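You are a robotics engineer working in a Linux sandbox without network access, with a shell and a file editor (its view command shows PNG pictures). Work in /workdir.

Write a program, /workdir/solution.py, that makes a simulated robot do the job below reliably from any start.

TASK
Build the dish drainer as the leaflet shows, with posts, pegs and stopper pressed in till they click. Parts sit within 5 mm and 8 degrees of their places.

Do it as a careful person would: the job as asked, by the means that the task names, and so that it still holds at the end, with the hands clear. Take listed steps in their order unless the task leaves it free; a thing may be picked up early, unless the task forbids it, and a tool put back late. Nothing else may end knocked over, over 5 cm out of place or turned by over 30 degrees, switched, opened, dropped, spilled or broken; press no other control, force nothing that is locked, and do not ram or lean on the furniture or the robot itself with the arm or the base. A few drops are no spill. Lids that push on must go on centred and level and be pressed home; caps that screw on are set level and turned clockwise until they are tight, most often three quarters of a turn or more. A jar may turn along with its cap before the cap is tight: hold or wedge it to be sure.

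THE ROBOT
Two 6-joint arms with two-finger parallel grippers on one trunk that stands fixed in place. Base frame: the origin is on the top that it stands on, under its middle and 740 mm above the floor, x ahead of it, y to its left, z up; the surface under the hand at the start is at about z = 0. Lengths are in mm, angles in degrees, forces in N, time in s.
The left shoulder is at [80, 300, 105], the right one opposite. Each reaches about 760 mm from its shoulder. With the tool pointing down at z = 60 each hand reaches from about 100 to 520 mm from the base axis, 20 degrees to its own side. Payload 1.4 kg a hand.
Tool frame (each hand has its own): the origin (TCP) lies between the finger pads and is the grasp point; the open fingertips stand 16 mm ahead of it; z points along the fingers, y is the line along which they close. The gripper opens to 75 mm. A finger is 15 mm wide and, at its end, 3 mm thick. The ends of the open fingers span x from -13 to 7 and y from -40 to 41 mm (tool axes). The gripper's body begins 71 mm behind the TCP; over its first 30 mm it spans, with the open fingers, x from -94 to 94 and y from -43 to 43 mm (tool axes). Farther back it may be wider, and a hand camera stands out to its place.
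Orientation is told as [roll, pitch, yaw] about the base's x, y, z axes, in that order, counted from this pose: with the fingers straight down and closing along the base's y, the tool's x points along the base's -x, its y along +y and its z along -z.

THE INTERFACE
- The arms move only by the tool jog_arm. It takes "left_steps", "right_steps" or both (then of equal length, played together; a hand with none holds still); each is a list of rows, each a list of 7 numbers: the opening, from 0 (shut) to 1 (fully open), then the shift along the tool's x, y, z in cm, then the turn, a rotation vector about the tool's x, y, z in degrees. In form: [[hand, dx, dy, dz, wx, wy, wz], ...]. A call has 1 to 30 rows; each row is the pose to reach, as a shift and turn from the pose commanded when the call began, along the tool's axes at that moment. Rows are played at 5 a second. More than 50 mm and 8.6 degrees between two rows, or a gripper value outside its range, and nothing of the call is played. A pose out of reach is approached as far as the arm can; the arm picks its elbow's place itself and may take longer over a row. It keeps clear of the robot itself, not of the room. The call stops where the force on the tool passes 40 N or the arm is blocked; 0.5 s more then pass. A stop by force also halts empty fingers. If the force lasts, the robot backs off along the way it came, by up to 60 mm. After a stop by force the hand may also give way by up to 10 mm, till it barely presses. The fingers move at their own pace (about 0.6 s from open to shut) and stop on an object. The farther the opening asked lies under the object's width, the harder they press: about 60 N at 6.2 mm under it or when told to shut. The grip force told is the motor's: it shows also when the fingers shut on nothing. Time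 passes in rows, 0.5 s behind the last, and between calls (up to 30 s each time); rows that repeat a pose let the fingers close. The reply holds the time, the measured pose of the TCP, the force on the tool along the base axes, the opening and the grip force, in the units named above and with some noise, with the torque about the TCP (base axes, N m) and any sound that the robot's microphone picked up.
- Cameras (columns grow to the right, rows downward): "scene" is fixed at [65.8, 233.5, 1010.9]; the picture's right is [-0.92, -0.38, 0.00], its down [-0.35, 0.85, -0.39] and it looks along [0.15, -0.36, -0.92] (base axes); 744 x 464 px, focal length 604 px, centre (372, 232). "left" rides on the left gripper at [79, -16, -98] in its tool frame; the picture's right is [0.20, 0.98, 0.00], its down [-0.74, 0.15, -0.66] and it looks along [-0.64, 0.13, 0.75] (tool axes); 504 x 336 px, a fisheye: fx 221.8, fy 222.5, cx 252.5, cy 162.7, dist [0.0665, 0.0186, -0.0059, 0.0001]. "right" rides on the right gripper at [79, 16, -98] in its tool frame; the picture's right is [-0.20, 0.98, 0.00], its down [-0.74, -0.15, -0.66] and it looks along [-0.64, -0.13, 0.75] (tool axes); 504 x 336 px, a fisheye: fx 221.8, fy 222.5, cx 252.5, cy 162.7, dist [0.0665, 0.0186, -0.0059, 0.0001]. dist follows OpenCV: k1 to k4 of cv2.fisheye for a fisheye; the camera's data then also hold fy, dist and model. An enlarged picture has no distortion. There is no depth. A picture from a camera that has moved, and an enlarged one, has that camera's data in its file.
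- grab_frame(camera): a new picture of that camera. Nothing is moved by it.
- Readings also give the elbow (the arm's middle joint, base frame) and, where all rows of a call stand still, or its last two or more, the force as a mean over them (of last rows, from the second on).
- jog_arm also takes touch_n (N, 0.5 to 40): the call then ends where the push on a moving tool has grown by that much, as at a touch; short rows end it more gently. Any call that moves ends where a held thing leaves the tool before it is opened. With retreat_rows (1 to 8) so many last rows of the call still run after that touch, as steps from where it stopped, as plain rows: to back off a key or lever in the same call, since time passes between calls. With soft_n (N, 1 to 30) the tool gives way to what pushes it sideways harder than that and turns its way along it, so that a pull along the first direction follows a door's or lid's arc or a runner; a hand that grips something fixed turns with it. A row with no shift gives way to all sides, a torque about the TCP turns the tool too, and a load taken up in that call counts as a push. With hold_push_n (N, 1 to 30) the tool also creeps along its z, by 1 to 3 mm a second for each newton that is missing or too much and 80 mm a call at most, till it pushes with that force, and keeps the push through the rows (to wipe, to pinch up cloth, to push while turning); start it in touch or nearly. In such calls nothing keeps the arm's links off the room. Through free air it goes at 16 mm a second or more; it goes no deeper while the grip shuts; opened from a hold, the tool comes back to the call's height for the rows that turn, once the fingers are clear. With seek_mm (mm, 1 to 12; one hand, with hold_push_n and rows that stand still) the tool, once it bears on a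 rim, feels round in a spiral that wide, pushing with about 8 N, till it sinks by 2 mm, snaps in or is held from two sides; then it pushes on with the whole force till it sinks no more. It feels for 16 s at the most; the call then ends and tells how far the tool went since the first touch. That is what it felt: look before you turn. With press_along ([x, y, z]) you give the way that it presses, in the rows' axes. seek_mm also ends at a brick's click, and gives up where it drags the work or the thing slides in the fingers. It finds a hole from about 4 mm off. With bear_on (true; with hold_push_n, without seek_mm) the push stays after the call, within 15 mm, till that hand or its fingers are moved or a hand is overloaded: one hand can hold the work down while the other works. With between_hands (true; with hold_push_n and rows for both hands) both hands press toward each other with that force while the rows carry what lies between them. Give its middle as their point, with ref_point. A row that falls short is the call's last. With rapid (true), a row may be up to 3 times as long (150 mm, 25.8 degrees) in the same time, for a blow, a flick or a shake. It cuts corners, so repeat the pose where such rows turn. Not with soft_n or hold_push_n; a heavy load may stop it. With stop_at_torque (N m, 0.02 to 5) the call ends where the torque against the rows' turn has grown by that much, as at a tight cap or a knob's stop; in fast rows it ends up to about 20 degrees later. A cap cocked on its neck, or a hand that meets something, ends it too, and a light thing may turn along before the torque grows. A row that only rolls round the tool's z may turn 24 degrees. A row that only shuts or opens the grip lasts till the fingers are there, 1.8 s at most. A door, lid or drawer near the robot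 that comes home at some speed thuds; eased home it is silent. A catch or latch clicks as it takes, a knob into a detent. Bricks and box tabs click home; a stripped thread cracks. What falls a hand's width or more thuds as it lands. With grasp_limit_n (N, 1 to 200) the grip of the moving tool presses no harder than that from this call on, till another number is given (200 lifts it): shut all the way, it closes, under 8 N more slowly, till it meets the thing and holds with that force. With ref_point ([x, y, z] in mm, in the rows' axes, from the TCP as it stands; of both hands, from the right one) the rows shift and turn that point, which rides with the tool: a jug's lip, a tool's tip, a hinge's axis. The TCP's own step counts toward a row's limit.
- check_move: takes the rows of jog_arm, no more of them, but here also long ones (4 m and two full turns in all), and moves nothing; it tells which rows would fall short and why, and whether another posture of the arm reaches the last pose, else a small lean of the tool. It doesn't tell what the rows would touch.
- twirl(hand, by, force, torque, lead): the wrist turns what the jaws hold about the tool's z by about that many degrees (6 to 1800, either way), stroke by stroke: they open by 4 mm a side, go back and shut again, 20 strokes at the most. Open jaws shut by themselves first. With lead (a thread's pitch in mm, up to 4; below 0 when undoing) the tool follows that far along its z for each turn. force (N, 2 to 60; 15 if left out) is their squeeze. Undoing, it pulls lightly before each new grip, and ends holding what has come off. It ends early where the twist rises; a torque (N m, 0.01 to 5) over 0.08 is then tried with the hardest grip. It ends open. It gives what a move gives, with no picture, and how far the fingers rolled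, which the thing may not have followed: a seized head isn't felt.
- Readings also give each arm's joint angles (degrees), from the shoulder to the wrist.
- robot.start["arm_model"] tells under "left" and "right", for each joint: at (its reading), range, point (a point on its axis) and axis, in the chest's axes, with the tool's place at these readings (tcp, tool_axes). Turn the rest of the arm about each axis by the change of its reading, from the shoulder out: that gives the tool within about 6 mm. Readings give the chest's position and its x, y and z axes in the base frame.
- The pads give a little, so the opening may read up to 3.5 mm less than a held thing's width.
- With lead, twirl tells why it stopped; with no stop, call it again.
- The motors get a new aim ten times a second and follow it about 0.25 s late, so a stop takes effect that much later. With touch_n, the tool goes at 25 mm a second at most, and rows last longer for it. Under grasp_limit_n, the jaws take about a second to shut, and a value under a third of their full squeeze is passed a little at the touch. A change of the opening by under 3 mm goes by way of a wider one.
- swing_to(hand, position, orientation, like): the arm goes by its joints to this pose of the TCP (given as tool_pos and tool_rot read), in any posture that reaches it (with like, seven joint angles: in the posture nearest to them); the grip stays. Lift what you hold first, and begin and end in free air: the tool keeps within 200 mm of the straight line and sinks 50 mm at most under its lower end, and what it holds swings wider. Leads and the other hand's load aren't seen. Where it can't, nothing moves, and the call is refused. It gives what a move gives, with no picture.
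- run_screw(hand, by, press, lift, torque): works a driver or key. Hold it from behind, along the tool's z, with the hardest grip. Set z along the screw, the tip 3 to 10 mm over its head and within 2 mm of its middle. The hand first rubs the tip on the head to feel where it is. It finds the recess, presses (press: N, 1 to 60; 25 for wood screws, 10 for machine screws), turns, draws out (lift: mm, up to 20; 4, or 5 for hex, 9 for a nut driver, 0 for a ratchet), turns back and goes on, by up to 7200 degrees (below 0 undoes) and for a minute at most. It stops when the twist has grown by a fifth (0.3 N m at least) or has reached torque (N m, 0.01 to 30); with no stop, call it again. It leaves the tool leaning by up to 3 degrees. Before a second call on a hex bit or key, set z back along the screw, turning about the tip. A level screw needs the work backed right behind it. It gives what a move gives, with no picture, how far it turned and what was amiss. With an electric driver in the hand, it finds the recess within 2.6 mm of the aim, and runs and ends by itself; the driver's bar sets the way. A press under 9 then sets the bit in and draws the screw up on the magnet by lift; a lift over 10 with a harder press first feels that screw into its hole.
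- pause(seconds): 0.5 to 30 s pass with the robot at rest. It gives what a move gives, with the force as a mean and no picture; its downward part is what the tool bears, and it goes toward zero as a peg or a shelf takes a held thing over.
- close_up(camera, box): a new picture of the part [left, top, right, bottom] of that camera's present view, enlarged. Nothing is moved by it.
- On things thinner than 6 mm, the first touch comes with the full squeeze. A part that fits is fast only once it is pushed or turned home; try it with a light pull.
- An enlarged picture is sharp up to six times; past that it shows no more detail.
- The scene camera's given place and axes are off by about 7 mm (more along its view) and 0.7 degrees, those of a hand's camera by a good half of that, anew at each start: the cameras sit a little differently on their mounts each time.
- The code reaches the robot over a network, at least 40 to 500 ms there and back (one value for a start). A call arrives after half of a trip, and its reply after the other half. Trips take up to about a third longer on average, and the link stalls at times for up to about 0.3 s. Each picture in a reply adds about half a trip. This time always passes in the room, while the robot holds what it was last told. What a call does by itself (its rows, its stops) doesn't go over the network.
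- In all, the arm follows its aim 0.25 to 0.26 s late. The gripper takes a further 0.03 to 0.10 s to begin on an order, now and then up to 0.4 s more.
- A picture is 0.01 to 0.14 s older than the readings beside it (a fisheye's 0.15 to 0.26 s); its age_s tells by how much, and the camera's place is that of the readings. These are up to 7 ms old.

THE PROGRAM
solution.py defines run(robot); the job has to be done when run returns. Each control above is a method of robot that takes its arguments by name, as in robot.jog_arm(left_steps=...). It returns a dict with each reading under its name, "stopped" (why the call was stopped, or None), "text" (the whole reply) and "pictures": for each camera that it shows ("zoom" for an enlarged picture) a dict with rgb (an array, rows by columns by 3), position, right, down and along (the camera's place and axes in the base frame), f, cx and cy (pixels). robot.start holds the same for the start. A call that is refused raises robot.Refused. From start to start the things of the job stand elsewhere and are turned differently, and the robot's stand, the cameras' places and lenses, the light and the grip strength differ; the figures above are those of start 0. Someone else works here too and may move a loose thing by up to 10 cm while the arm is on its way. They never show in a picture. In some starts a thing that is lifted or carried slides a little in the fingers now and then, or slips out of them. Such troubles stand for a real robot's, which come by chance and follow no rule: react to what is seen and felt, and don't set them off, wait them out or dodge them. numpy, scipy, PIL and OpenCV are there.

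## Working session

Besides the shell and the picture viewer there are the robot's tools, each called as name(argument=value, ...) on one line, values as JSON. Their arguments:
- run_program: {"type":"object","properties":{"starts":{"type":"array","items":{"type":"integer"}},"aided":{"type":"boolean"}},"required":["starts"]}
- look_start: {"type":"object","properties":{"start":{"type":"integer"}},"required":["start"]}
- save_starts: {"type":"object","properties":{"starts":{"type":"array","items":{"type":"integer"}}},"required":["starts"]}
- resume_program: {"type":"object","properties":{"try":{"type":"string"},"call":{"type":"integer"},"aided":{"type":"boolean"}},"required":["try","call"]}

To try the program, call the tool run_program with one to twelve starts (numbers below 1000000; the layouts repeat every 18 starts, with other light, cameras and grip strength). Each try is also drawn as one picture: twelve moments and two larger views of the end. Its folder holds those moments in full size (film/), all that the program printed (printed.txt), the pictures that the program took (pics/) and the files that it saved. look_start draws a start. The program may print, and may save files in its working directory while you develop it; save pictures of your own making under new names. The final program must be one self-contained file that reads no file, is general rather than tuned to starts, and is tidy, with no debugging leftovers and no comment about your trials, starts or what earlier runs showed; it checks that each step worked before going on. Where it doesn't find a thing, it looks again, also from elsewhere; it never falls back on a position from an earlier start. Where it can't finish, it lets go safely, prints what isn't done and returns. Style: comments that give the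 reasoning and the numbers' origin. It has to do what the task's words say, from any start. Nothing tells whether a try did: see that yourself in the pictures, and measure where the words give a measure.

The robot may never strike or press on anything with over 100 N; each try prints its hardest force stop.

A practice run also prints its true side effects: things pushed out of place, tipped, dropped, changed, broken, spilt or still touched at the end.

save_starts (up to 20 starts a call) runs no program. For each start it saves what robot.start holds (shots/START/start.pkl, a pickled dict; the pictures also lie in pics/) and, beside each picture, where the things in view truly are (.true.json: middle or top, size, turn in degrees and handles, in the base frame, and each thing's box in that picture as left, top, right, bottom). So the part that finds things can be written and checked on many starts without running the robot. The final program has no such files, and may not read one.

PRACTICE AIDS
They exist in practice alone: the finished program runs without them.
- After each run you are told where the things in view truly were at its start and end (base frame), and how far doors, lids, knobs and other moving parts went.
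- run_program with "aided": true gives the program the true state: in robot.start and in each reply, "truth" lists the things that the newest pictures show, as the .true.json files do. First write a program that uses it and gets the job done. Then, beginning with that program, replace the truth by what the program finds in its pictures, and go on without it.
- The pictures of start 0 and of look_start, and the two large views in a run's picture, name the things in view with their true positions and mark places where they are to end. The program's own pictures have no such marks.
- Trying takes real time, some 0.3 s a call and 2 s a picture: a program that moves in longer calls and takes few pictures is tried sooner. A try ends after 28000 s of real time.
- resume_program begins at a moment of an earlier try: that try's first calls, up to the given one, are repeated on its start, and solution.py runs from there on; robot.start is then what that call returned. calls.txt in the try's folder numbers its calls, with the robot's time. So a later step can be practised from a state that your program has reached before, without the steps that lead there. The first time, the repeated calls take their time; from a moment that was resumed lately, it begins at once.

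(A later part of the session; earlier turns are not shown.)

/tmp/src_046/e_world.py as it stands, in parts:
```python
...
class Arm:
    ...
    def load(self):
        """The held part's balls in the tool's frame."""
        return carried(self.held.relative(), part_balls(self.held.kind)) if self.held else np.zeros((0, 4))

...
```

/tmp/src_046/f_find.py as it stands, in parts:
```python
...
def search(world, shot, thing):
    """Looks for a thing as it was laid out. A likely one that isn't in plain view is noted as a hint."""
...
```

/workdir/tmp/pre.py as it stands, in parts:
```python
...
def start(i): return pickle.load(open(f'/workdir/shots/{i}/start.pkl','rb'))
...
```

View /workdir/runs/048_start183/pics/000_scene.png

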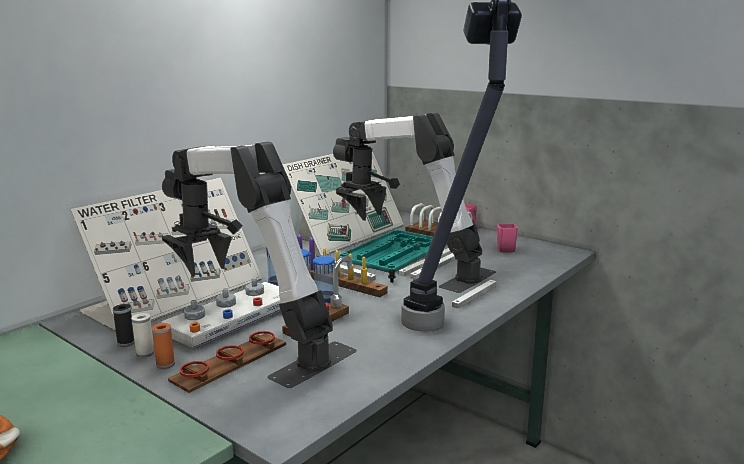

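```bash
cd /workdir && cat src/f_find.py
```

```text
# ---------------------------------------------------------------- finding things
# A picture is laid flat onto the table, where a thing's footprint is sought by its colour. Each
# such guess then has to pass a fit of the thing's edges.

CELL = 3.0
GRID = np.stack(np.meshgrid(np.arange(-150, 750, CELL), np.arange(-900, 650, CELL), indexing='ij'), -1)
ON_TABLE = spread((40, 40, 0.2), (0.1, 0.1, 20))
LYING = spread((7, 7, 1), (0.7, 0.7, 6))
TUMBLED = spread((7, 7, 8), (9, 9, 8))
APART = spread(0.7, 0.3)  # how far two cameras disagree about a pose
CLOSE = 400.0  # from this near, a picture tells whether a part stands in a hole
LEAST_SHARE = {'leaflet': 0.5, 'rack': 0.45, 'holder': 0.42, 'long rail': 0.75, 'short rail': 0.75}


def from_above(shot, image, z):
    """The image laid onto the level z; 0 where that level isn't seen, or only at a flat angle."""
    points = np.dstack([GRID, np.full(GRID.shape[:2], float(z))])
    steep = unit(points - shot.pose()[:3, 3])[..., 2] < -0.3
    return look_up(image.astype(np.float32), shot.pixels(points)) * (shot.shows(points) & steep)


def unexplained(world, shot, colour=None):
    """The pixels that neither the robot nor a known thing (of that colour, if one is given) accounts for."""
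    mask = shot.blocked.astype(np.uint8)
    back = inv(shot.pose())
    robot = Shape('black', [apply(T, block(h[0] + r, h[1] + r, -h[2] - r, h[2] + r))
                            for T, h, r in FEET['left'] + FEET['right'] + MAST[1:]] + [turned((52, 0), (52, 40))])
    shapes = [(shape, T) for _, shape, T in world.standing() if colour is None or shape.colour in (colour, 'paper', 'blue')]
    for shape, T in shapes + [(robot, np.eye(4))]:
        for _, _, uv in silhouettes(shot.view, shape, back @ T):
            cv2.fillPoly(mask, [uv], 1, shift=4)
            cv2.polylines(mask, [uv], True, 1, 3, shift=4)
    return mask == 0


def colour_from_above(world, shot, colour, z, free):
    top = from_above(shot, shot.view.colour(colour) * free, z) * (GRID[..., 1] < world.left_edge())
    if colour == 'white':  # the table may shine as brightly, so only brighter than its surroundings counts
        light = from_above(shot, shot.view.img.min(-1), z)
        around = cv2.medianBlur(np.clip(light * 100, 0, 255).astype(np.uint8), 27) / 100
        top *= soft(light / np.maximum(around, 0.4), 1.05, 1.3)
    return top.astype(np.float32)


def footprints(top, shape, rest=np.eye(4), most=3, span=180):
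    """Poses at which the shape, resting so and seen from above, fills with the score in `top` and its border doesn't."""
    corners = [apply(rest, piece)[:, :2] for piece in shape.pieces]
    reach = int(max(np.linalg.norm(c, axis=1).max() for c in corners)) + 14
    plan = np.zeros((2 * reach + 1, 2 * reach + 1), np.uint8)  # 1 mm a pixel
    for c in corners:
        cv2.fillPoly(plan, [cv2.convexHull(np.round(c + reach).astype(np.int32))], 1)
    outside = cv2.distanceTransform(1 - plan, cv2.DIST_L2, 3) - cv2.distanceTransform(plan, cv2.DIST_L2, 3)
    n = int(reach / CELL)
    cells = np.stack(np.meshgrid(*[np.arange(-n, n + 1) * CELL] * 2, indexing='ij'), -1)
    best, best_yaw = np.zeros(top.shape, np.float32), np.zeros(top.shape)
    # From one turn to the next, the far ends move by a third of the shape's thickness.
    for yaw in np.arange(0, span, np.clip(math.degrees(-0.65 * outside.min() / reach), 2, 6)):
        out = look_up(outside, cells @ rz(yaw)[:2, :2] + reach)
        inner, border = soft(out, 1, -2), soft(out, 1, 4) * soft(out, 12, 9)
        score = cv2.filter2D(top, -1, (inner / inner.sum() - 0.6 * border / border.sum()).astype(np.float32),
                             borderType=cv2.BORDER_CONSTANT)
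        best_yaw[score > best] = yaw
        best = np.maximum(best, score)
    found, box = [], np.abs(np.vstack(corners)).max(0) + [0, 9]
    while len(found) < most and best.max() > 0.25:
        at = np.unravel_index(best.argmax(), best.shape)
        found.append(flat(*GRID[at], best_yaw[at]))
        best[(np.abs((GRID - GRID[at]) @ found[-1][:2, :2]) < box).all(-1)] = 0
    return found


def patches(shot, score, z, least, most):
    """Middles, on the level z, of the patches whose area as seen (mm²) lies between the bounds."""
    _, _, stats, middles = cv2.connectedComponentsWithStats((score > 0.5).astype(np.uint8))
    found = []
    for k in 1 + np.argsort(-stats[1:, cv2.CC_STAT_AREA])[:60]:
        p = shot.on_level(middles[k], z)
        area = stats[k, cv2.CC_STAT_AREA] * (np.linalg.norm(p - shot.pose()[:3, 3]) / shot.view.f[0]) ** 2
        if least < area < most and -130 < p[0] < 720 and -900 < p[1] < 650:
            found.append(p)
    return found


def standing_poses(world, shot, kind, free):
    """Where this picture suggests a thing of that kind, standing on the table as it was laid out."""
    view, shape = shot.view, SHAPES[kind]
    if kind == 'leaflet':  # it stands behind the tray
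        return [flat(world.tray.pose()[0, 3] + 135, world.tray.pose()[1, 3] + y) for y in (-120, -40, 40, 120)]
    if kind == 'cup':
        return [flat(p[0], p[1], yaw) for p in patches(shot, view.colour('pink') * free, 45, 900, 16000)[:2]
                for yaw in range(0, 180, 30)]
    if kind == 'stopper':
        return [flat(p[0], p[1]) for p in patches(shot, view.colour('black') * free, 22, 170, 1000)
                if world.right_edge() + 5 < p[1] < world.left_edge()][:8]
    if kind in RAILS:
        return footprints(colour_from_above(world, shot, 'white', RAIL, free), shape)
    if kind == 'rack':  # the hoops cut the wood into stripes
        top = cv2.morphologyEx(colour_from_above(world, shot, 'wood', 25, free), cv2.MORPH_CLOSE, np.ones((7, 7), np.uint8))
        return [T @ flat(x, 0) for T in footprints(top, shape, most=1) for x in (0, -30, 30)]
    if kind in ('tray', 'holder'):
        colours, z = (['teal'], 12) if kind == 'tray' else (['wood', 'yellow', 'purple'], 21)
        top = sum(colour_from_above(world, shot, colour, z, free) for colour in colours)
        return [T @ flat(0, 0, turn) for T in footprints(top, shape, most=2) for turn in (0, 180)]
    return []


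def fallen_poses(world, shot, kind, free):
    """Where this picture suggests a part of that kind that has toppled."""
    found = []
    for rest in FALLEN.get(kind, []):
        height = apply(rest, np.vstack(SHAPES[kind].pieces))[:, 2].max()
        top = colour_from_above(world, shot, SHAPES[kind].colour, 0.6 * height, free)
        found += [T @ flat(0, 0, turn) @ rest for T in footprints(top, SHAPES[kind], rest, 2, 360) for turn in (0, 180)]
    return found


def whole(world, shot, thing, T):
    """Whether enough of the thing is in sight at pose T to tell it from look-alikes."""
    if thing.kind in RAILS and T[2, 2] > 0.7:  # rails differ only in length: both holes must show, and white all between
        hole = TIPS[thing.kind][0, 0]
        points = apply(T, [[(x, 0, RAIL) for x in (-hole, *np.linspace(10 - hole, hole - 10, 40), hole)]])
        light = look_up(shot.view.img.min(-1), shot.pixels(points))[0]
        dips = sorted([light[0] / light[2], light[-1] / light[-3]])  # a far hole is blurred and paler
        return bool(shot.shows(points).all() and dips[0] < 0.8 and dips[1] < 0.9
                    and (np.abs(np.diff(np.log(light[1:-1] + 0.05))) < 0.15).all())
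    for part in world.standing_in(thing):  # a row of like parts also fits when it is off by one
        S = inv(shot.pose()) @ T @ part.relative()
        fit = refine(shot.view, Body(part.shape), S, S, spread(0.6, 1.5), (), shot.blocked, (2, 2))
        if fit.share < 0.2 and thing is not world.tray:
            return False
    corners = np.vstack(thing.shape.pieces)
    return shot.shows(apply(T, corners)).mean() > {'leaflet': 0.2, 'tray': 0.45}.get(thing.kind, 0.7)


def search_holes(world, shot, part):
    """A part that was dropped may have fallen into a hole or onto its pins."""
    doubt = IN_HOLE[part.kind] + spread((0, 0, 1.2), 0)  # a plug that hasn't clicked sits higher
    for board, seat in world.free_places(part):
        there = board.pose() @ seat
        if np.linalg.norm((there - part.last)[:2, 3]) < 50 and gap(there, shot.pose())[0] < CLOSE:
            part.put(board, seat, doubt)
            fit = world.match(shot, part)
            log('  try hole', part.kind, there[:3, 3], round(fit.share, 2), fit.count)  # dbg
            if fit.share > 0.62 and fit.count >= 15:
                world.accept(shot, part, fit)
                part.home = board is world.tray and part.kind not in PLUGGED
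                return True
            part.parent, part.local = None, None
    return False


def supposed(world, shot, thing, T, cov):
    """The fit of a thing that is supposed to be near pose T."""
    thing.put(None, T, 0 * cov)
    fit = world.match(shot, thing, along=world.standing_in(thing), cov=cov)
    there = shot.pose() @ fit.T
    if any(t is not thing and t.known and gap(t.pose(), there)[0] < 15 for t in world.all(thing.kind)):
        return Fit(fit.T)  # that is its twin
    return fit


def search(world, shot, thing):
    """Looks for a thing as it was laid out. A likely one that isn't in plain view is noted as a hint."""
    kind, best = thing.kind, None
    doubt = spread((30, 50, 3), (0.7, 1, 2)) if kind == 'leaflet' else spread((7, 7, 4), (0.7, 0.7, 6))
    for T in standing_poses(world, shot, kind, unexplained(world, shot)):
        fit = supposed(world, shot, thing, T, doubt)
        there, merit = shot.pose() @ fit.T, fit.count * fit.share ** 2
        if fit.share > 0.4: log('  try', kind, T[:3, 3], '->', there[:3, 3], round(yaw_of(there)), round(fit.share, 2), fit.count)  # dbg
        if fit.share <= LEAST_SHARE.get(kind, 0.6) or fit.count < 9:
            continue
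        if not whole(world, shot, thing, there):
            thing.hint = max(thing.hint, (merit, thing.middle(there)), key=lambda hint: hint[0])
        elif best is None or merit > best[0]:  # it stays flat on the table, whatever the camera's error makes of it
            best = merit, fit, flat(*there[:2, 3], yaw_of(there))
            if fit.share > 0.85 and kind not in ('cup', 'leaflet'):
                break
    thing.local = None
    if best is not None:
        thing.put(None, best[2], ON_TABLE)
        if kind != 'leaflet':  # only an obstacle, and not measured well enough to correct a camera
            world.accept(shot, thing, best[1])
    return thing.known


def rests(world, part, T):
    """Whether the part at pose T touches something and sinks into nothing."""
    balls = carried(T, part_balls(part.kind))
    solids = FEET['left'] + FEET['right'] + [s for t in world.known() if t is not part for s in placed(t.kind, t.pose())]
    return -4.5 < min((balls[:, 2] - balls[:, 3]).min(), solid_gaps(balls, solids).min()) < 7


def cross_check(world, part, T, cov, shots):
    """Refines a supposed pose by each picture in turn. Returns it, its covariance, and how each picture fits it."""
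    for shot in shots:
        fit = supposed(world, shot, part, T, cov + APART)
        if fit.shows():
            T, cov = shot.pose() @ fit.T, np.linalg.inv(np.linalg.inv(cov + APART) + fit.info)
    return T, cov, [supposed(world, shot, part, T, APART) for shot in shots]


def search_stray(world, shot, part):
    """Looks for a part that may lie in any way. One picture leaves that open, so two from different sides have to agree."""
    if search_holes(world, shot, part):
        return True
    kind, eye, free = part.kind, shot.pose()[:3, 3], unexplained(world, shot, part.shape.colour)
    poses = standing_poses(world, shot, kind, free) + fallen_poses(world, shot, kind, free)
    # It may lie on the table, which is likeliest, or on other things, or be about where it was.
    leads = [(T, level(LYING, T), 1.0) for T in poses] + [(part.last, level(TUMBLED, part.last), 0.85)]
    leads += [(pose((eye - T[:3, 3]) * 14 / eye[2]) @ T, level(TUMBLED, T), 0.85) for T in poses]
    shares = [fit.share * fit.shows(0.55) for fit in (supposed(world, shot, part, T, cov) for T, cov, _ in leads)]
    fresh = [leads[k] for k in np.argsort([-s * lead[2] for s, lead in zip(shares, leads)])[:6] if shares[k]]
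    shots, rated = [shot] + part.shots[:2], []
    for guess, doubt, favour in part.leads + fresh:
        T, cov, fits = cross_check(world, part, guess, doubt, shots)
        seen = [(s, fit) for s, fit in zip(shots, fits) if fit.total >= 10]
        if favour == 1:  # it stays on the table, whatever the cameras' errors make of it
            T = flat(*T[:2, 3], yaw_of(T @ inv(guess)), guess[2, 3]) @ pose(R=guess[:3, :3])
        outvoted = sum(fit.shows(0.8) for fit in fits) >= 2  # a far camera may be a few mm off
        if seen and rests(world, part, T) and (outvoted or not any(fit.denies() for fit in fits)):
            sides = np.array([unit(s.pose()[:3, 3] - T[:3, 3]) for s, fit in seen if fit.shows(0.6)]).reshape(-1, 3)
            sure = (sides @ sides.T < 0.95).any() and any(whole(world, s, part, T) for s, _ in seen)
            rated.append((favour * np.mean([fit.share for _, fit in seen]) + 0.15 * sure, sure, cov, (T, doubt, favour)))
        log('  lead', kind, T[:3, 3], T[:3, 2], favour, [(round(fit.share, 2), fit.total) for fit in fits], rests(world, part, T), rated and rated[-1][3][0] is T and rated[-1][:2])  # dbg
    rated.sort(key=lambda option: -option[0])
    part.local, part.leads = None, [lead for merit, _, _, lead in rated[:3] if merit > 0.5]
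    if part.leads:
        merit, sure, cov, (T, _, _) = rated[0]
        part.shots, part.hint = [shot.frozen()] + part.shots, (merit, part.middle(T))
        if sure:
            part.put(None, T, cov + 2 * APART)
            part.shots, part.leads = [], []
    return part.known


def find_jars(world, shot):
    """The neighbouring kit's jars, by their blue lids."""
    for p in patches(shot, shot.view.colour('blue') * ~shot.blocked, JAR_LID, 1300, 6000):
        if p[0] < 600 and unit(p - shot.pose()[:3, 3])[2] < -0.5:
            world.jar_rays = world.rays_to([jar for jar in world.jars if np.linalg.norm(jar - p) > 50] + [p])


def find_wall(world, shot):
    """The table ends at a wall on the right, about along x. The wall is yellower than the table."""
    img = shot.view.img
    seen = from_above(shot, unexplained(world, shot) & (np.ptp(img, axis=-1) < 0.25 * img.max(-1)), 0) > 0.99
    warmth = from_above(shot, (img[..., 1] - img[..., 2]) / (img[..., 1] + 0.05), 0)
    rows = (GRID[:, 0, 0] > -60) & (GRID[:, 0, 0] < 600)
    x, y = GRID[rows, 0, 0] - 300, GRID[0, 3:-3, 1]
    both = (seen[:, :-6] & seen[:, 6:])[rows] & (y < BASES['right'][1] - 110)
    if world.jars:  # they stand in for the wall's foot where that is hidden
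        expected = np.median(world.jars, 0)[1] - BENCH
        world.wall_rays = world.rays_to([(100, expected + 5, 0), (500, expected + 5, 0)])
        both &= np.abs(y - expected) < 45
    steps = np.clip(warmth[:, :-6] - warmth[:, 6:], -0.05, 0.05)[rows] * both
    best = 0.02 if world.jars else 0.012  # a weaker step may be the table's own mottling
    for slope in np.linspace(-0.04, 0.04, 9):
        columns = np.clip(np.arange(len(y)) + np.round(slope * x / CELL).astype(int)[:, None], 0, len(y) - 1)
        step = np.take_along_axis(steps, columns, 1).sum(0) / (np.take_along_axis(both, columns, 1).sum(0) + 30)
        step *= 1 - 25 * slope ** 2  # a short piece of wall tells little about its direction
        if step.max() > best:
            best = step.max()
            middle = y[(np.abs(y - y[step.argmax()]) < 20) & (step > 0.7 * best)].mean()
            world.wall_rays = world.rays_to([(300 + d, middle + slope * d, 0) for d in (-200, 200)])
    log('  wall', world.wall, best, world.jars)  # dbg
```

```bash
cd /workdir && python3 - <<'E'
import glob,json,re
seen={}
for f in sorted(glob.glob('runs/0[2-4]*/pics/000_scene.json')):
    j=json.load(open(f)); s=int(re.search(r'start(\d+)',f).group(1))
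    seen[s]=j
odd=[s for s,j in seen.items() if j['along'][2]>-0.6]
print(len(seen),'odd',sorted(odd))
for s in sorted(odd): j=seen[s]; print(s,s%18,[round(v) for v in j['position']],[round(v,2) for v in j['along']],round(j['f']))
E
cut -c1-170 runs/048_start183/log.txt | grep -v "^  route" | head -130
```

```text
36 odd [154, 181, 183]
154 10 [-526, 786, 449] [0.67, -0.69, -0.26] 637
181 1 [-1079, 1452, 724] [0.67, -0.7, -0.27] 637
183 3 [-776, 1117, 641] [0.61, -0.74, -0.29] 637
[0 0]   wall [] 0.012 []
[2 5]   route 1 0 40.0 [40. 40.] [188.56 169.62] 190 False
[3 8]   route 1 0 40.0 [40. 40.] [189.36 169.62] 191 False
[5 15]   route 1 0 40.0 [40. 40.] [169.26 169.62] 170 False
[6 19]   route 1 0 40.0 [40. 40.] [169.46 169.62] 170 False
[8 24]   wall [] 0.012 []
[8 25]   try tray [ 375. -336.    0.] -> [ 369.84 -342.57    0.42] 104 0.4 152
[8 25]   try tray [ 375. -336.    0.] -> [ 378.29 -336.32    1.01] -78 0.43 164
[8 28]   try long rail [348. 237.   0.] -> [349.24 234.17   1.66] 91 0.71 50
[8 28]   try long rail [507. 420.   0.] -> [507.04 420.85  -0.26] 152 0.51 43
[8 28]   try long rail [ 594. -147.    0.] -> [ 593.49 -147.36   -0.15] 137 0.79 23
[8 28]   try cup [ 114.21 -629.5     0.  ] -> [ 115.47 -629.91    1.63] -3 0.89 33
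[8 28]   try cup [ 114.21 -629.5     0.  ] -> [ 114.26 -630.01    1.06] 37 0.67 24
[8 28]   try cup [ 114.21 -629.5     0.  ] -> [ 116.03 -629.04    1.25] 61 0.97 36
[8 28]   try cup [ 114.21 -629.5     0.  ] -> [ 116.13 -629.96    1.51] 90 0.95 35
[8 28]   try cup [ 114.21 -629.5     0.  ] -> [ 116.32 -629.14    1.7 ] 128 0.97 36
[8 28]   try cup [ 114.21 -629.5     0.  ] -> [ 116.26 -629.72    1.45] 148 0.95 35
[8 28]   try cup [ 354.09 -826.77    0.  ] -> [ 369.67 -818.06    0.23] 58 0.44 7
[8 29]  look at [ 593.49 -147.36    6.85] ['tray', 'leaflet', 'holder', 'rack', 'long rail', 'long rail', 'short rail', 'short rail', 'cup', 'stopper']
[8 29]   route 1 0 40.0 [40. 40.] [170.86 242.41] 242 False
[9 38]    lag [ 0.01  0.07 -0.13 -0.07  0.07 -0.11] [ 1.  1. -1. -1. -1.  1.] band [0.12 0.2  0.25 0.4  0.38 0.6 ] bias [0. 0. 0. 0. 0. 0.] [-3.5 -2.2 -3.8]
[10 41]   try tray [ 324. -345.    0.] -> [ 330.25 -345.18    2.83] 91 0.41 178
[10 41]   try tray [ 324. -345.    0.] -> [ 329.34 -345.55   -0.87] -89 0.9 375
[10 41]   try leaflet [ 491.32 -470.48    0.  ] -> [ 501.57 -394.04    0.38] -2 1.0 41
[10 41]   try leaflet [ 491.32 -390.48    0.  ] -> [ 501.68 -394.1     0.07] -2 1.0 41
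[10 41]   try leaflet [ 491.32 -310.48    0.  ] -> [ 501.73 -394.18   -0.28] -2 1.0 41
[10 43]   try long rail [ 216. -423.    0.] -> [ 215.56 -422.98    0.02] 87 0.67 49
[10 43]   try long rail [ 435. -135.    0.] -> [ 435.   -134.78   -3.21] 176 0.51 59
[10 43]   try long rail [ 279. -123.    0.] -> [ 303.81 -126.04   -2.48] 176 1.0 65
[10 43]   try short rail [ 216. -414.    0.] -> [ 215.78 -412.24   -0.64] 87 0.86 51
[10 43]   try short rail [ 393. -132.    0.] -> [ 379.11 -131.18   -3.49] 176 0.82 60
[10 44]   try short rail [ 222. -318.    0.] -> [ 221.55 -317.98   -0.18] 87 0.79 30
[10 44]  look at [ 303.83 -126.06    4.52] ['holder', 'rack', 'long rail', 'long rail', 'short rail', 'short rail', 'cup', 'stopper']
[10 44]   route 1 0 40.0 [40. 40.] [248.68 190.  ] 249 False
[11 51]    lag [-0.07 -0.05  0.02 -0.31 -0.41 -0.34] [ 1. -1.  1.  1. -1.  1.] band [0.12 0.2  0.25 0.4  0.38 0.6 ] bias [0. 0. 0. 0. 0. 0.] [ 2.2 -0.1  1.4]
[12 53]   see right tray 0.93 276 [14.34  1.31  3.29  0.01 -1.    0.27] [ 363.52 -353.96    0.  ] True
[12 54]   try holder [333. -57.   0.] -> [330.26 -57.37  -1.87] 4 0.81 250
[12 54]   try holder [333. -57.   0.] -> [330.32 -57.3   -1.6 ] -176 0.5 167
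[12 56]   try long rail [ 345. -132.    0.] -> [ 344.98 -132.71   -3.82] 179 0.55 75
[12 56]   try long rail [  -3. -129.    0.] -> [  -1.09 -149.67    2.94] 90 0.93 70
[12 56]   try short rail [ 360. -132.    0.] -> [ 360.07 -132.63   -2.01] 179 1.0 88
[12 56]   try short rail [  -3. -162.    0.] -> [  -2.86 -170.33    0.69] 90 0.81 50
[12 57]   try stopper [ 220.36 -151.86    0.  ] -> [ 219.56 -152.38    1.13] 0 0.95 18
[12 57]  look at [ 258. -618.   10.] ['rack', 'long rail', 'long rail', 'short rail', 'cup']
[12 57]  look at [  -1.11 -149.64    9.94] ['rack', 'long rail', 'long rail', 'short rail', 'cup']
[12 57]   route 1 0 40.0 [40. 40.] [191.07 169.62] 191 False
[13 65]   route 1 0 40.0 [40. 40.] [169.56 255.93] 256 False
[14 70]    lag [-0.01 -0.13 -0.01  0.11  0.21  0.13] [-1.  1. -1. -1.  1. -1.] band [0.12 0.2  0.25 0.4  0.38 0.6 ] bias [0. 0. 0. 0. 0. 0.] [ 1.3 -0.3  0.7]
[15 72]   see left holder 0.88 66 [-30.85  20.38 -12.29   1.07   4.61   2.47] [325.13 -50.91  -0.06] True
[15 72]   see left stopper 0.75 15 [-0.31  0.07 -0.15  0.05  0.14  0.03] [ 216.52 -149.61   -0.  ] True
[15 73]   try rack [ 351. -567.    0.] -> [ 357.78 -584.65    8.1 ] 4 0.68 160
[15 73]   try rack [ 321.16 -570.14    0.  ] -> [ 322.46 -587.49    8.19] 4 0.48 129
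[15 74]   try rack [ 380.84 -563.86    0.  ] -> [ 359.15 -586.98    7.06] 4 0.66 156
[15 74]   try long rail [ 192. -378.    0.] -> [ 193.34 -372.04   -2.96] 92 0.97 65
[15 74]   try long rail [ 231. -426.    0.] -> [ 229.12 -425.99   -0.27] 91 0.71 52
[15 74]   try long rail [  -6. -270.    0.] -> [  -6.53 -272.25    0.83] 91 0.61 60
[15 75]   try short rail [  -6. -213.    0.] -> [  -6.76 -211.91    3.05] 91 1.0 72
[15 75]  look at [ 357.87 -584.65   18.1 ] ['rack', 'long rail', 'long rail', 'cup']
[15 75]  look at [ 171. -465.   10.] ['rack', 'long rail', 'long rail', 'cup']
[15 76]   route 1 0 28.0 [40.   28.01] [170.09 264.55] 265 False
[16 82]   route 1 0 3.1 [40.    3.15] [244.57 215.94] 252 False
[17 88]    lag [-0.12  0.06  0.14 -0.21  0.1   0.68] [ 1.  1. -1. -1.  1. -1.] band [0.12 0.17 0.25 0.38 0.42 0.57] bias [-0.   -0.05 -0.    0.04  0.07  0.05] [-3.   5.  
[18 90]   see left tray 0.8 300 [-1.09 -3.   -2.31  0.21 -0.14  0.08] [ 365.08 -346.68    0.08] True
[18 90]   see left short rail 1.0 62 [-0.75 -0.68 -0.69 -0.07  0.01  0.05] [  -5.9  -211.92    0.  ] True
[18 90]   see left cup 0.61 30 [31.58 19.1  -0.01  0.01  0.   -1.23] [ 110.35 -584.52   -0.  ] True
[18 90]   see left stopper 0.89 17 [ 0.07  0.33  0.28  0.01  0.03 -0.01] [ 216.82 -148.52    0.01] True
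[18 92]   try long rail [ 192. -360.    0.] -> [ 192.7  -358.75   -0.29] 92 1.0 114
[18 93]   try long rail [ 231. -444.    0.] -> [ 229.94 -444.02    0.57] 91 0.68 69
[18 93]   try long rail [ 228. -288.    0.] -> [ 227.38 -289.33    0.76] 91 0.73 55
[18 93]   try cup [ 337.15 -692.19    0.  ] -> [ 331.43 -692.     -0.27] 34 0.41 9
[18 93]   try cup [ 337.15 -692.19    0.  ] -> [ 329.32 -695.65    0.68] 59 0.43 9
[18 93]   try cup [ 337.15 -692.19    0.  ] -> [ 330.49 -696.19    1.27] 91 0.55 11
[18 93]   try cup [ 337.15 -692.19    0.  ] -> [ 331.19 -694.94    0.43] 119 0.43 10
[18 93]   try cup [ 337.15 -692.19    0.  ] -> [ 329.4  -696.92    1.37] 150 0.43 9
[18 93]  look at [222. 144.  10.] ['rack', 'long rail', 'cup']
[18 98]   route 3 16.6 1.5 [ 1.47 22.36] [266.94 169.62] 377 False
[20 121]   route 1 0 39.1 [39.08 40.  ] [220.44 186.03] 246 False
[21 126]    lag [ 0.04  0.05 -0.04  0.11 -0.08  0.11] [ 1. -1.  1.  1. -1. -1.] band [0.12 0.17 0.25 0.38 0.42 0.57] bias [-0.   -0.05 -0.    0.04  0.07  0.05] [ 0.9 -1.3
[22 130]   try long rail [597.  72.   0.] -> [596.68  69.96  -0.48] 176 0.48 26
[22 130]  look at [ 459. -657.   10.] ['rack', 'long rail', 'cup']
[22 130]  look at [ 156. -660.   10.] ['rack', 'long rail', 'cup']
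[22 131]  look at [ 339. -684.   10.] ['rack', 'long rail', 'cup']
[22 131]  look at [ 180. -555.   10.] ['rack', 'long rail', 'cup']
[22 131]  look at [ 444. -552.   10.] ['rack', 'long rail', 'cup']
[22 131]  look at [321.  27.  10.] ['rack', 'long rail', 'cup']
[22 131]   route 1 0 22.7 [22.69 40.  ] [169.37 169.62] 170 False
[23 137]   route 1 0 20.6 [20.63 30.52] [185.88 263.63] 264 False
[24 142]    lag [ 0.17  0.21 -0.29  0.24  0.07 -0.03] [-1.  1. -1. -1. -1.  1.] band [0.13 0.16 0.24 0.4  0.44 0.55] bias [ 0.01 -0.03 -0.02  0.08  0.04  0.09] [-1.9  1.1
[25 144]   see left holder 0.87 199 [ 2.17  2.38 -2.34  0.2   0.07  0.21] [326.38 -50.15  -0.04] True
[25 144]   see left short rail 1.0 53 [ 0.08 -0.26 -0.79 -0.06 -0.09  0.05] [ 356.74 -125.4    -0.09] True
[25 145]  look at [ 276. -522.   10.] ['rack', 'long rail', 'cup']
[25 146]  look at [ 516. -675.   10.] ['rack', 'long rail', 'cup']
[25 146]  look at [ 237. -690.   10.] ['rack', 'long rail', 'cup']
[25 146]  look at [ 102. -519.   10.] ['rack', 'long rail', 'cup']
[25 147]  look at [ 114. -675.   10.] ['rack', 'long rail', 'cup']
[25 147]  look at [ 393. -678.   10.] ['rack', 'long rail', 'cup']
[25 147]  look at [ 438. -552.   10.] ['rack', 'long rail', 'cup']
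[25 147] Traceback (most recent call last):
  File "solution.py", line 2963, in run
    try: main(spy)
         ~~~~^^^^^
  File "solution.py", line 2969, in main
    job.survey()
    ~~~~~~~~~~^^
  File "solution.py", line 2411, in survey
    self.look_round(scene)
    ~~~~~~~~~~~~~~~^^^^^^^
  File "solution.py", line 2397, in look_round
    raise Trouble('not found: ' + ', '.join(t.kind for t in lost))
sol.Trouble: not found: rack, long rail, cup
```

```bash
cd /workdir && sed -n '1,191p' src/i_look.py | grep -v '# dbg$'; sed -n '/Each arm.s errors are learnt/,$p' src/i_look.py| grep -v '# dbg$'; grep -n "jars\|wall\b\|_edge\|BENCH\|rays" src/e_world.py src/c_parts.py src/j_job.py src/h_hand.py; grep -n "scene" src/*.py | grep -v i_look; grep -n "wall\|look at" runs/041_start154/log.txt | head -20 | cut -c1-220; python3 -c "
import json;print(json.load(open('runs/047_start183/pics/000_scene.json'))['position'])"; ls runs/047_start181/pics
```

```text
# ---------------------------------------------------------------- looking

NUDGED = spread((1.5, 1.5, 0.1), (0.05, 0.05, 0.5))  # how far a thing shifts as it is worked on
STRAYED = spread((7, 7, 2), (0.5, 0.5, 4))           # how far round its place a picture is searched
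GRIPPED = spread((0.9, 0.4, 1.1), (2.0, 0.6, 0.6))   # a part in the fingers, in the tool's axes
SLID = spread((4, 1, 5), (3, 8, 2))                  # the same, if it has slid


def in_hand(cov, part):
    """A covariance along the tool's axes, for the part that the tool holds. The pads keep a rail from rolling."""
    firm = np.diag([1, 1, 1, 0.25 if part.kind in RAILS else 1, 1, 1])
    return moved_to(firm @ cov @ firm, inv(part.relative()))


class Lookout:
    """Takes pictures, moves the hands' cameras to good views, and keeps the belief up to date."""

    def __init__(self, robot):
        self.robot, self.world = robot, World(robot.start)
        self.hands = {name: Hand(robot, self.world, name) for name in BASES}
        self.views = 0  # seeds the choice of views, so that a second look comes from elsewhere

    def other(self, hand):
        return next(h for h in self.hands.values() if h is not hand)

    def park(self, hand, heading=None, way=None):
        """Draws a hand in, clear of the other arm and of the `way` that one is about to go."""
        postures = self.world.other(hand.arm).true_angles()[None] if way is None else way
        try:
            hand.travel(parking(self.world, hand.arm, heading, postures), rest=0)
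        except Trouble:  # it stays where it is, and the other arm's routes go round it
            pass

    def go(self, hand, q):
        """Travels to a posture. The other arm steps out of the way, unless it holds something."""
        arm, other = hand.arm, self.other(hand)
        way = np.linspace(arm.true_angles(), q, 5)
        if not other.arm.held and arm_gap(other.arm, other.arm.true_angles()[None], arm, way)[0] < 70:
            self.park(other, way=way)
        hand.travel(q)

    def draw_near(self, hand, goal, thing):
        """Travels to the tool pose goal() by that thing; if that is tight for what is known, with a look from above first."""
        arm = hand.arm
        q = angles(arm.base, goal())
        doubt = self.world.doubt(arm, q, thing)
        room, opening = Room(self.world, arm, other_arm=False), max(hand.grip, arm.opening)
        if room.gaps(q[None], opening, arm.load()).min() < 4 * doubt - 3:
            self.go(hand, room.way_up(q, 45, opening)[-1])
            self.correct(self.look(hand.name))
        self.go(hand, angles(arm.base, goal()))

    def look(self, camera):
        pic = self.robot.grab_frame(camera=camera)['pictures'][camera]
        shot = Shot(self.world, camera, pic)
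        return shot

    def zoom(self, shot, point, size):
        """A close-up of a picture just taken, which shows `size` mm round that point."""
        half = max(size * shot.view.f[0] / np.linalg.norm(point - shot.pose()[:3, 3]), 35)
        middle = np.clip(shot.pixels(point), half, [shot.view.w - half, shot.view.h - half])
        box = [int(v) for v in np.r_[middle - half, middle + half]]
        pic = self.robot.close_up(camera=shot.name, box=box)['pictures']['zoom']
        close = Shot(self.world, shot.name, pic, shot)
        return close

    def view(self, point, distance=380.0, hands=None, unlike=None):
        """A picture of that point from whichever free hand gets the better view; None if neither gets there."""
        self.views += 1
        options = [(vantage(self.world, hand.arm, point, self.views, distance, unlike), hand)
                   for hand in hands or self.hands.values() if not hand.arm.held]
        for _, q, hand in sorted([(*found, hand) for found, hand in options if found], key=lambda option: option[0]):
            try:
                self.go(hand, q)
                if hand.grip < 75:  # out of the picture's middle
                    hand.fingers(75.0)
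                return self.look(hand.name)
            except Trouble:
                continue
        return None

    def observe(self, shot, thing, wider=None, along=(), least=0.45):
        """Corrects the belief by the thing's edges; `wider` is how far it may have strayed meanwhile."""
        world = self.world
        fit = world.match(shot, thing, along=along)
        if wider is not None and (fit.share < 0.75 or thing.kind in RAILS):
            other = world.match(shot, thing, wider, along)
            # A rail that has shifted lengthwise still matches in all but its ends.
            needed = 0.05 if thing.kind in RAILS else 0.12
            if other.share > max(fit.share + needed, least) and other.count > max(fit.count + 3, 14) and other.surprise < 20:
                thing.loosen(wider)
                fit = other
        if fit.shows(least):
            world.accept(shot, thing, fit)
        return fit

    def observe_loose(self, shot, thing, least=0.45):
        """The same for a thing on the table, with what stands in it."""
        return self.observe(shot, thing, level(STRAYED, thing.pose()), self.world.standing_in(thing), least)

    def in_sight(self, shot, thing):
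        corners = np.vstack(thing.shape.pieces)
        return shot.shows(apply(thing.pose(), np.vstack([corners, (corners + corners.mean(0)) / 2]))).mean()

    def landmarks(self, shot, least):
        """The things on the table of which the picture should show that share."""
        return [t for t in self.world.loose() if t.known and t is not self.world.leaflet and self.in_sight(shot, t) > least]

    def poll(self, shot, things):
        """Corrects the belief by each of the things in turn. Returns how many more of them are found than missed."""
        fits = [self.observe(shot, thing, along=self.world.standing_in(thing), least=0.5) for thing in things]
        return sum(fit.shows(0.5) - fit.denies() for fit in fits)

    def correct(self, shot, but=None):
        """Corrects the camera's arm, and the things, by all that is in sight.

        An unsure camera may take a rail for its twin, or go by a thing that has been moved. Then the
        other things outvote it, and the arm's errors are learnt anew with another thing in the lead.
        """
        belief, things = self.world.belief, [thing for thing in self.landmarks(shot, 0.4) if thing is not but]
        before, eye = (belief.x.copy(), belief.P.copy()), shot.pose()
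        votes = self.poll(shot, things)
        shift, turn = gap(eye, shot.pose())
        if not shot.arm or votes > 0 or (votes > -2 and shift < 8 and turn < 1):
            return
        for lead in range(len(things)):
            belief.x, belief.P = copy.deepcopy(before)
            shot.arm.forget()
            if self.poll(shot, things[lead:] + things[:lead]) >= 2:
                return
        belief.x, belief.P = before

    def review(self, shot, but=(), reach=2000.0):
        """Notices which of the things within reach of the camera have been moved."""
        for thing in self.landmarks(shot, 0.6):
            if thing not in but and gap(thing.pose(), shot.pose())[0] < reach:
                fit = self.world.match(shot, thing, along=self.world.standing_in(thing))
                if fit.share < 0.45 and self.observe_loose(shot, thing, 0.6).denies():
                    thing.lose()

    def missing(self):
        return [t for t in self.world.loose() if not t.known and not t.given_up]

    def take_stock(self, shot):
        """Corrects the known things by this picture, and looks for the others in it."""
        world, failed = self.world, set()
        self.correct(shot)
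        find_jars(world, shot)
        for thing in self.missing():
            # The leaflet is found by the tray, and its pictures could pass for the smaller parts.
            needs = {'leaflet': world.tray, 'stopper': world.leaflet, 'short rail': world.leaflet}.get(thing.kind)
            if thing.astray:
                search_stray(world, shot, thing)
            elif needs not in self.missing() and thing.kind not in failed and not search(world, shot, thing):
                failed.add(thing.kind)

    def overview(self, scene=None):
        """A scene picture of the whole table: the arms step aside twice."""
        for headings in ({'left': 40, 'right': 70}, {'right': -50, 'left': -10}):
            for name, heading in headings.items():
                self.park(self.hands[name], heading)
            shot = self.look('scene')
            scene = shot.fill_from(scene) if scene else shot
        return scene

    def least_seen(self, sought, doubt):
        """The middle of the piece of table where the sought thing most likely is, given what was seen of each."""
        world, x, y = self.world, GRID[..., 0], GRID[..., 1]
        free = (x > -40) & (x < 560) & (y > world.right_edge() + 10) & (y < min([jar[1] for jar in world.jars] + [380]))
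        likely = 0.02 + (sought.last is not None and np.exp(-((GRID - sought.last[:2, 3]) ** 2).sum(-1) / 150 ** 2))
        things = [] if sought.astray else world.known()  # a dropped part may lie on other things
        solids = FEET['left'] + FEET['right'] + MAST + [s for t in things for s in placed(t.kind, t.pose())]
        free[free] = solid_gaps(np.c_[GRID[free], np.full(free.sum(), 10.0), np.zeros(free.sum())], solids) > 5
        blurred = cv2.GaussianBlur(doubt * free * likely, (0, 0), 40 / CELL)
        return np.r_[GRID[np.unravel_index((blurred * free).argmax(), x.shape)], 10]

        # Each arm's errors are learnt from a safe height before it goes down.
        for name, thing in (('left', world.holder), ('right', world.tray)):
            shot = self.view(thing.pose()[:3, 3] - [30, 0, 0], hands=[self.hands[name]])
            if shot:
                self.take_stock(shot)
src/e_world.py:255:        """Where the rays through these pixels meet the height z."""
src/e_world.py:257:        d = self.view.rays(uv) @ C[:3, :3].T
src/e_world.py:276:        # The jars and the wall are kept as rays of the scene camera, so that they follow its corrections.
src/e_world.py:277:        self.jar_rays, self.wall_rays = [], []
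src/e_world.py:279:    def rays_to(self, points):
src/e_world.py:282:    def on_rays(self, rays, z):
src/e_world.py:284:        return [C[:3, 3] + d * (z - C[2, 3]) / d[2] for d in np.reshape(rays, (-1, 3)) @ C[:3, :3].T]
src/e_world.py:287:    def jars(self):
src/e_world.py:288:        return self.on_rays(self.jar_rays, JAR_LID)
src/e_world.py:291:    def wall(self):
src/e_world.py:292:        """Two points on the foot of the wall that bounds the table on the right, if it was seen."""
src/e_world.py:293:        return self.on_rays(self.wall_rays, 0.0)
src/e_world.py:296:        """The kind, shape and pose of all that is known to stand about, the jars included."""
src/e_world.py:298:                + [('jar', SHAPES['jar'], flat(x, y)) for x, y, _ in self.jars])
src/e_world.py:300:    def right_edge(self):
src/e_world.py:301:        return np.mean(self.wall, 0)[1] if self.wall else -740.0
src/e_world.py:333:    def left_edge(self):
src/e_world.py:335:        return min([jar[1] for jar in self.jars] + [570]) + 30
src/c_parts.py:18:JAR_LID = 105.0   # mean height of the lids of the neighbouring kit's jars
src/c_parts.py:19:BENCH = 785.0     # from those jars to the wall on the right
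src/c_parts.py:106:    wall = np.vstack([oblong(18.7, 22.8, 0, 5), oblong(20.5, 24.6, 2.5, 7), oblong(23.1, 27, 79, 7), oblong(22.1, 26, 80, 6)])
src/c_parts.py:107:    return Shape('pink', [wall], [(oblong(20.6, 24.6, 78.8, 5)[::-1], 'pink top')])
src/e_world.py:205:        self.camera = self.arm.camera if self.arm else world.scene
src/e_world.py:269:        self.scene = Thing(self.belief, 'camera', None, View.placed(start['pictures']['scene']), spread((6, 6, 9), 0.7))
src/e_world.py:276:        # The jars and the wall are kept as rays of the scene camera, so that they follow its corrections.
src/e_world.py:280:        return list(apply(inv(self.scene.pose()), np.reshape(points, (-1, 3))))
src/e_world.py:283:        C = self.scene.pose()
src/j_job.py:68:        """A rail's ends stick out from under the hand, so the scene camera's close-ups can show them."""
src/j_job.py:69:        scene = self.job.look('scene')
src/j_job.py:71:            if scene.shows(point + ring(14, 0, 8)).mean() > 0.6:
src/j_job.py:72:                self.measure(self.job.zoom(scene, point, 60), close=True)
src/j_job.py:380:                shot = self.look('scene')
1:[0 0]   wall [array([ 100., -411.,    0.]), array([ 500., -411.,    0.])] 0.013558427137987954 []
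6:[8 18]   wall [array([ 100., -411.,    0.]), array([ 500., -411.,    0.])] 0.01322376195873533 []
30:[8 26]  look at [226.53   7.85  18.62] ['tray', 'leaflet', 'holder', 'rack', 'long rail', 'long rail', 'short rail', 'short rail', 'stopper']
55:[10 47]  look at [224.59 -55.1    5.66] ['holder', 'long rail', 'short rail']
65:[12 62]  look at [ 189. -330.   10.] ['holder', 'long rail', 'short rail']
79:[15 79]  look at [231.28 -58.09   7.32] ['holder', 'long rail', 'short rail']
91:[18 96]  look at [225.46   4.75   6.87] ['holder', 'short rail']
103:[20 107]  look at [198. 231.  10.] ['holder', 'short rail']
116:[23 125]  look at [458.2  199.87  13.65] ['holder', 'short rail']
126:[25 139]  look at [361.17 282.12   6.49] ['short rail']
173:[47 210]  look at [139.64  41.27  10.49] ['stopper']
[-776.0, 1116.7, 641.3]
000_left.json
000_left.png
000_right.json
000_right.png
000_scene.json
000_scene.png
006_scene.json
006_scene.png
010_scene.json
010_scene.png
013_left.json
013_left.png
016_right.json
016_right.png
019_right.json
019_right.png
022_right.json
022_right.png
025_right.json
025_right.png
028_right.json
028_right.png
```

```bash
cd /workdir && python3 - <<'E'
import glob,cv2,numpy as np
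fs=sorted(glob.glob('runs/047_start181/pics/*.png'))
fs=[f for f in fs if 'scene' not in f]+[f for f in fs if 'scene' in f][-1:]
fs+=sorted(f for f in glob.glob('runs/048_start183/pics/*.png') if 'scene' not in f)
ims=[cv2.putText(cv2.resize(cv2.imread(f),(420,280)),f[14:17]+f.split('/')[-1],(4,16),0,0.55,(0,255,255),2) for f in fs]
while len(ims)%4: ims.append(ims[0]*0)
cv2.imwrite('tmp/a.png',np.vstack([np.hstack(ims[i:i+4]) for i in range(0,len(ims),4)]))
E
```

```text
(no output)
```

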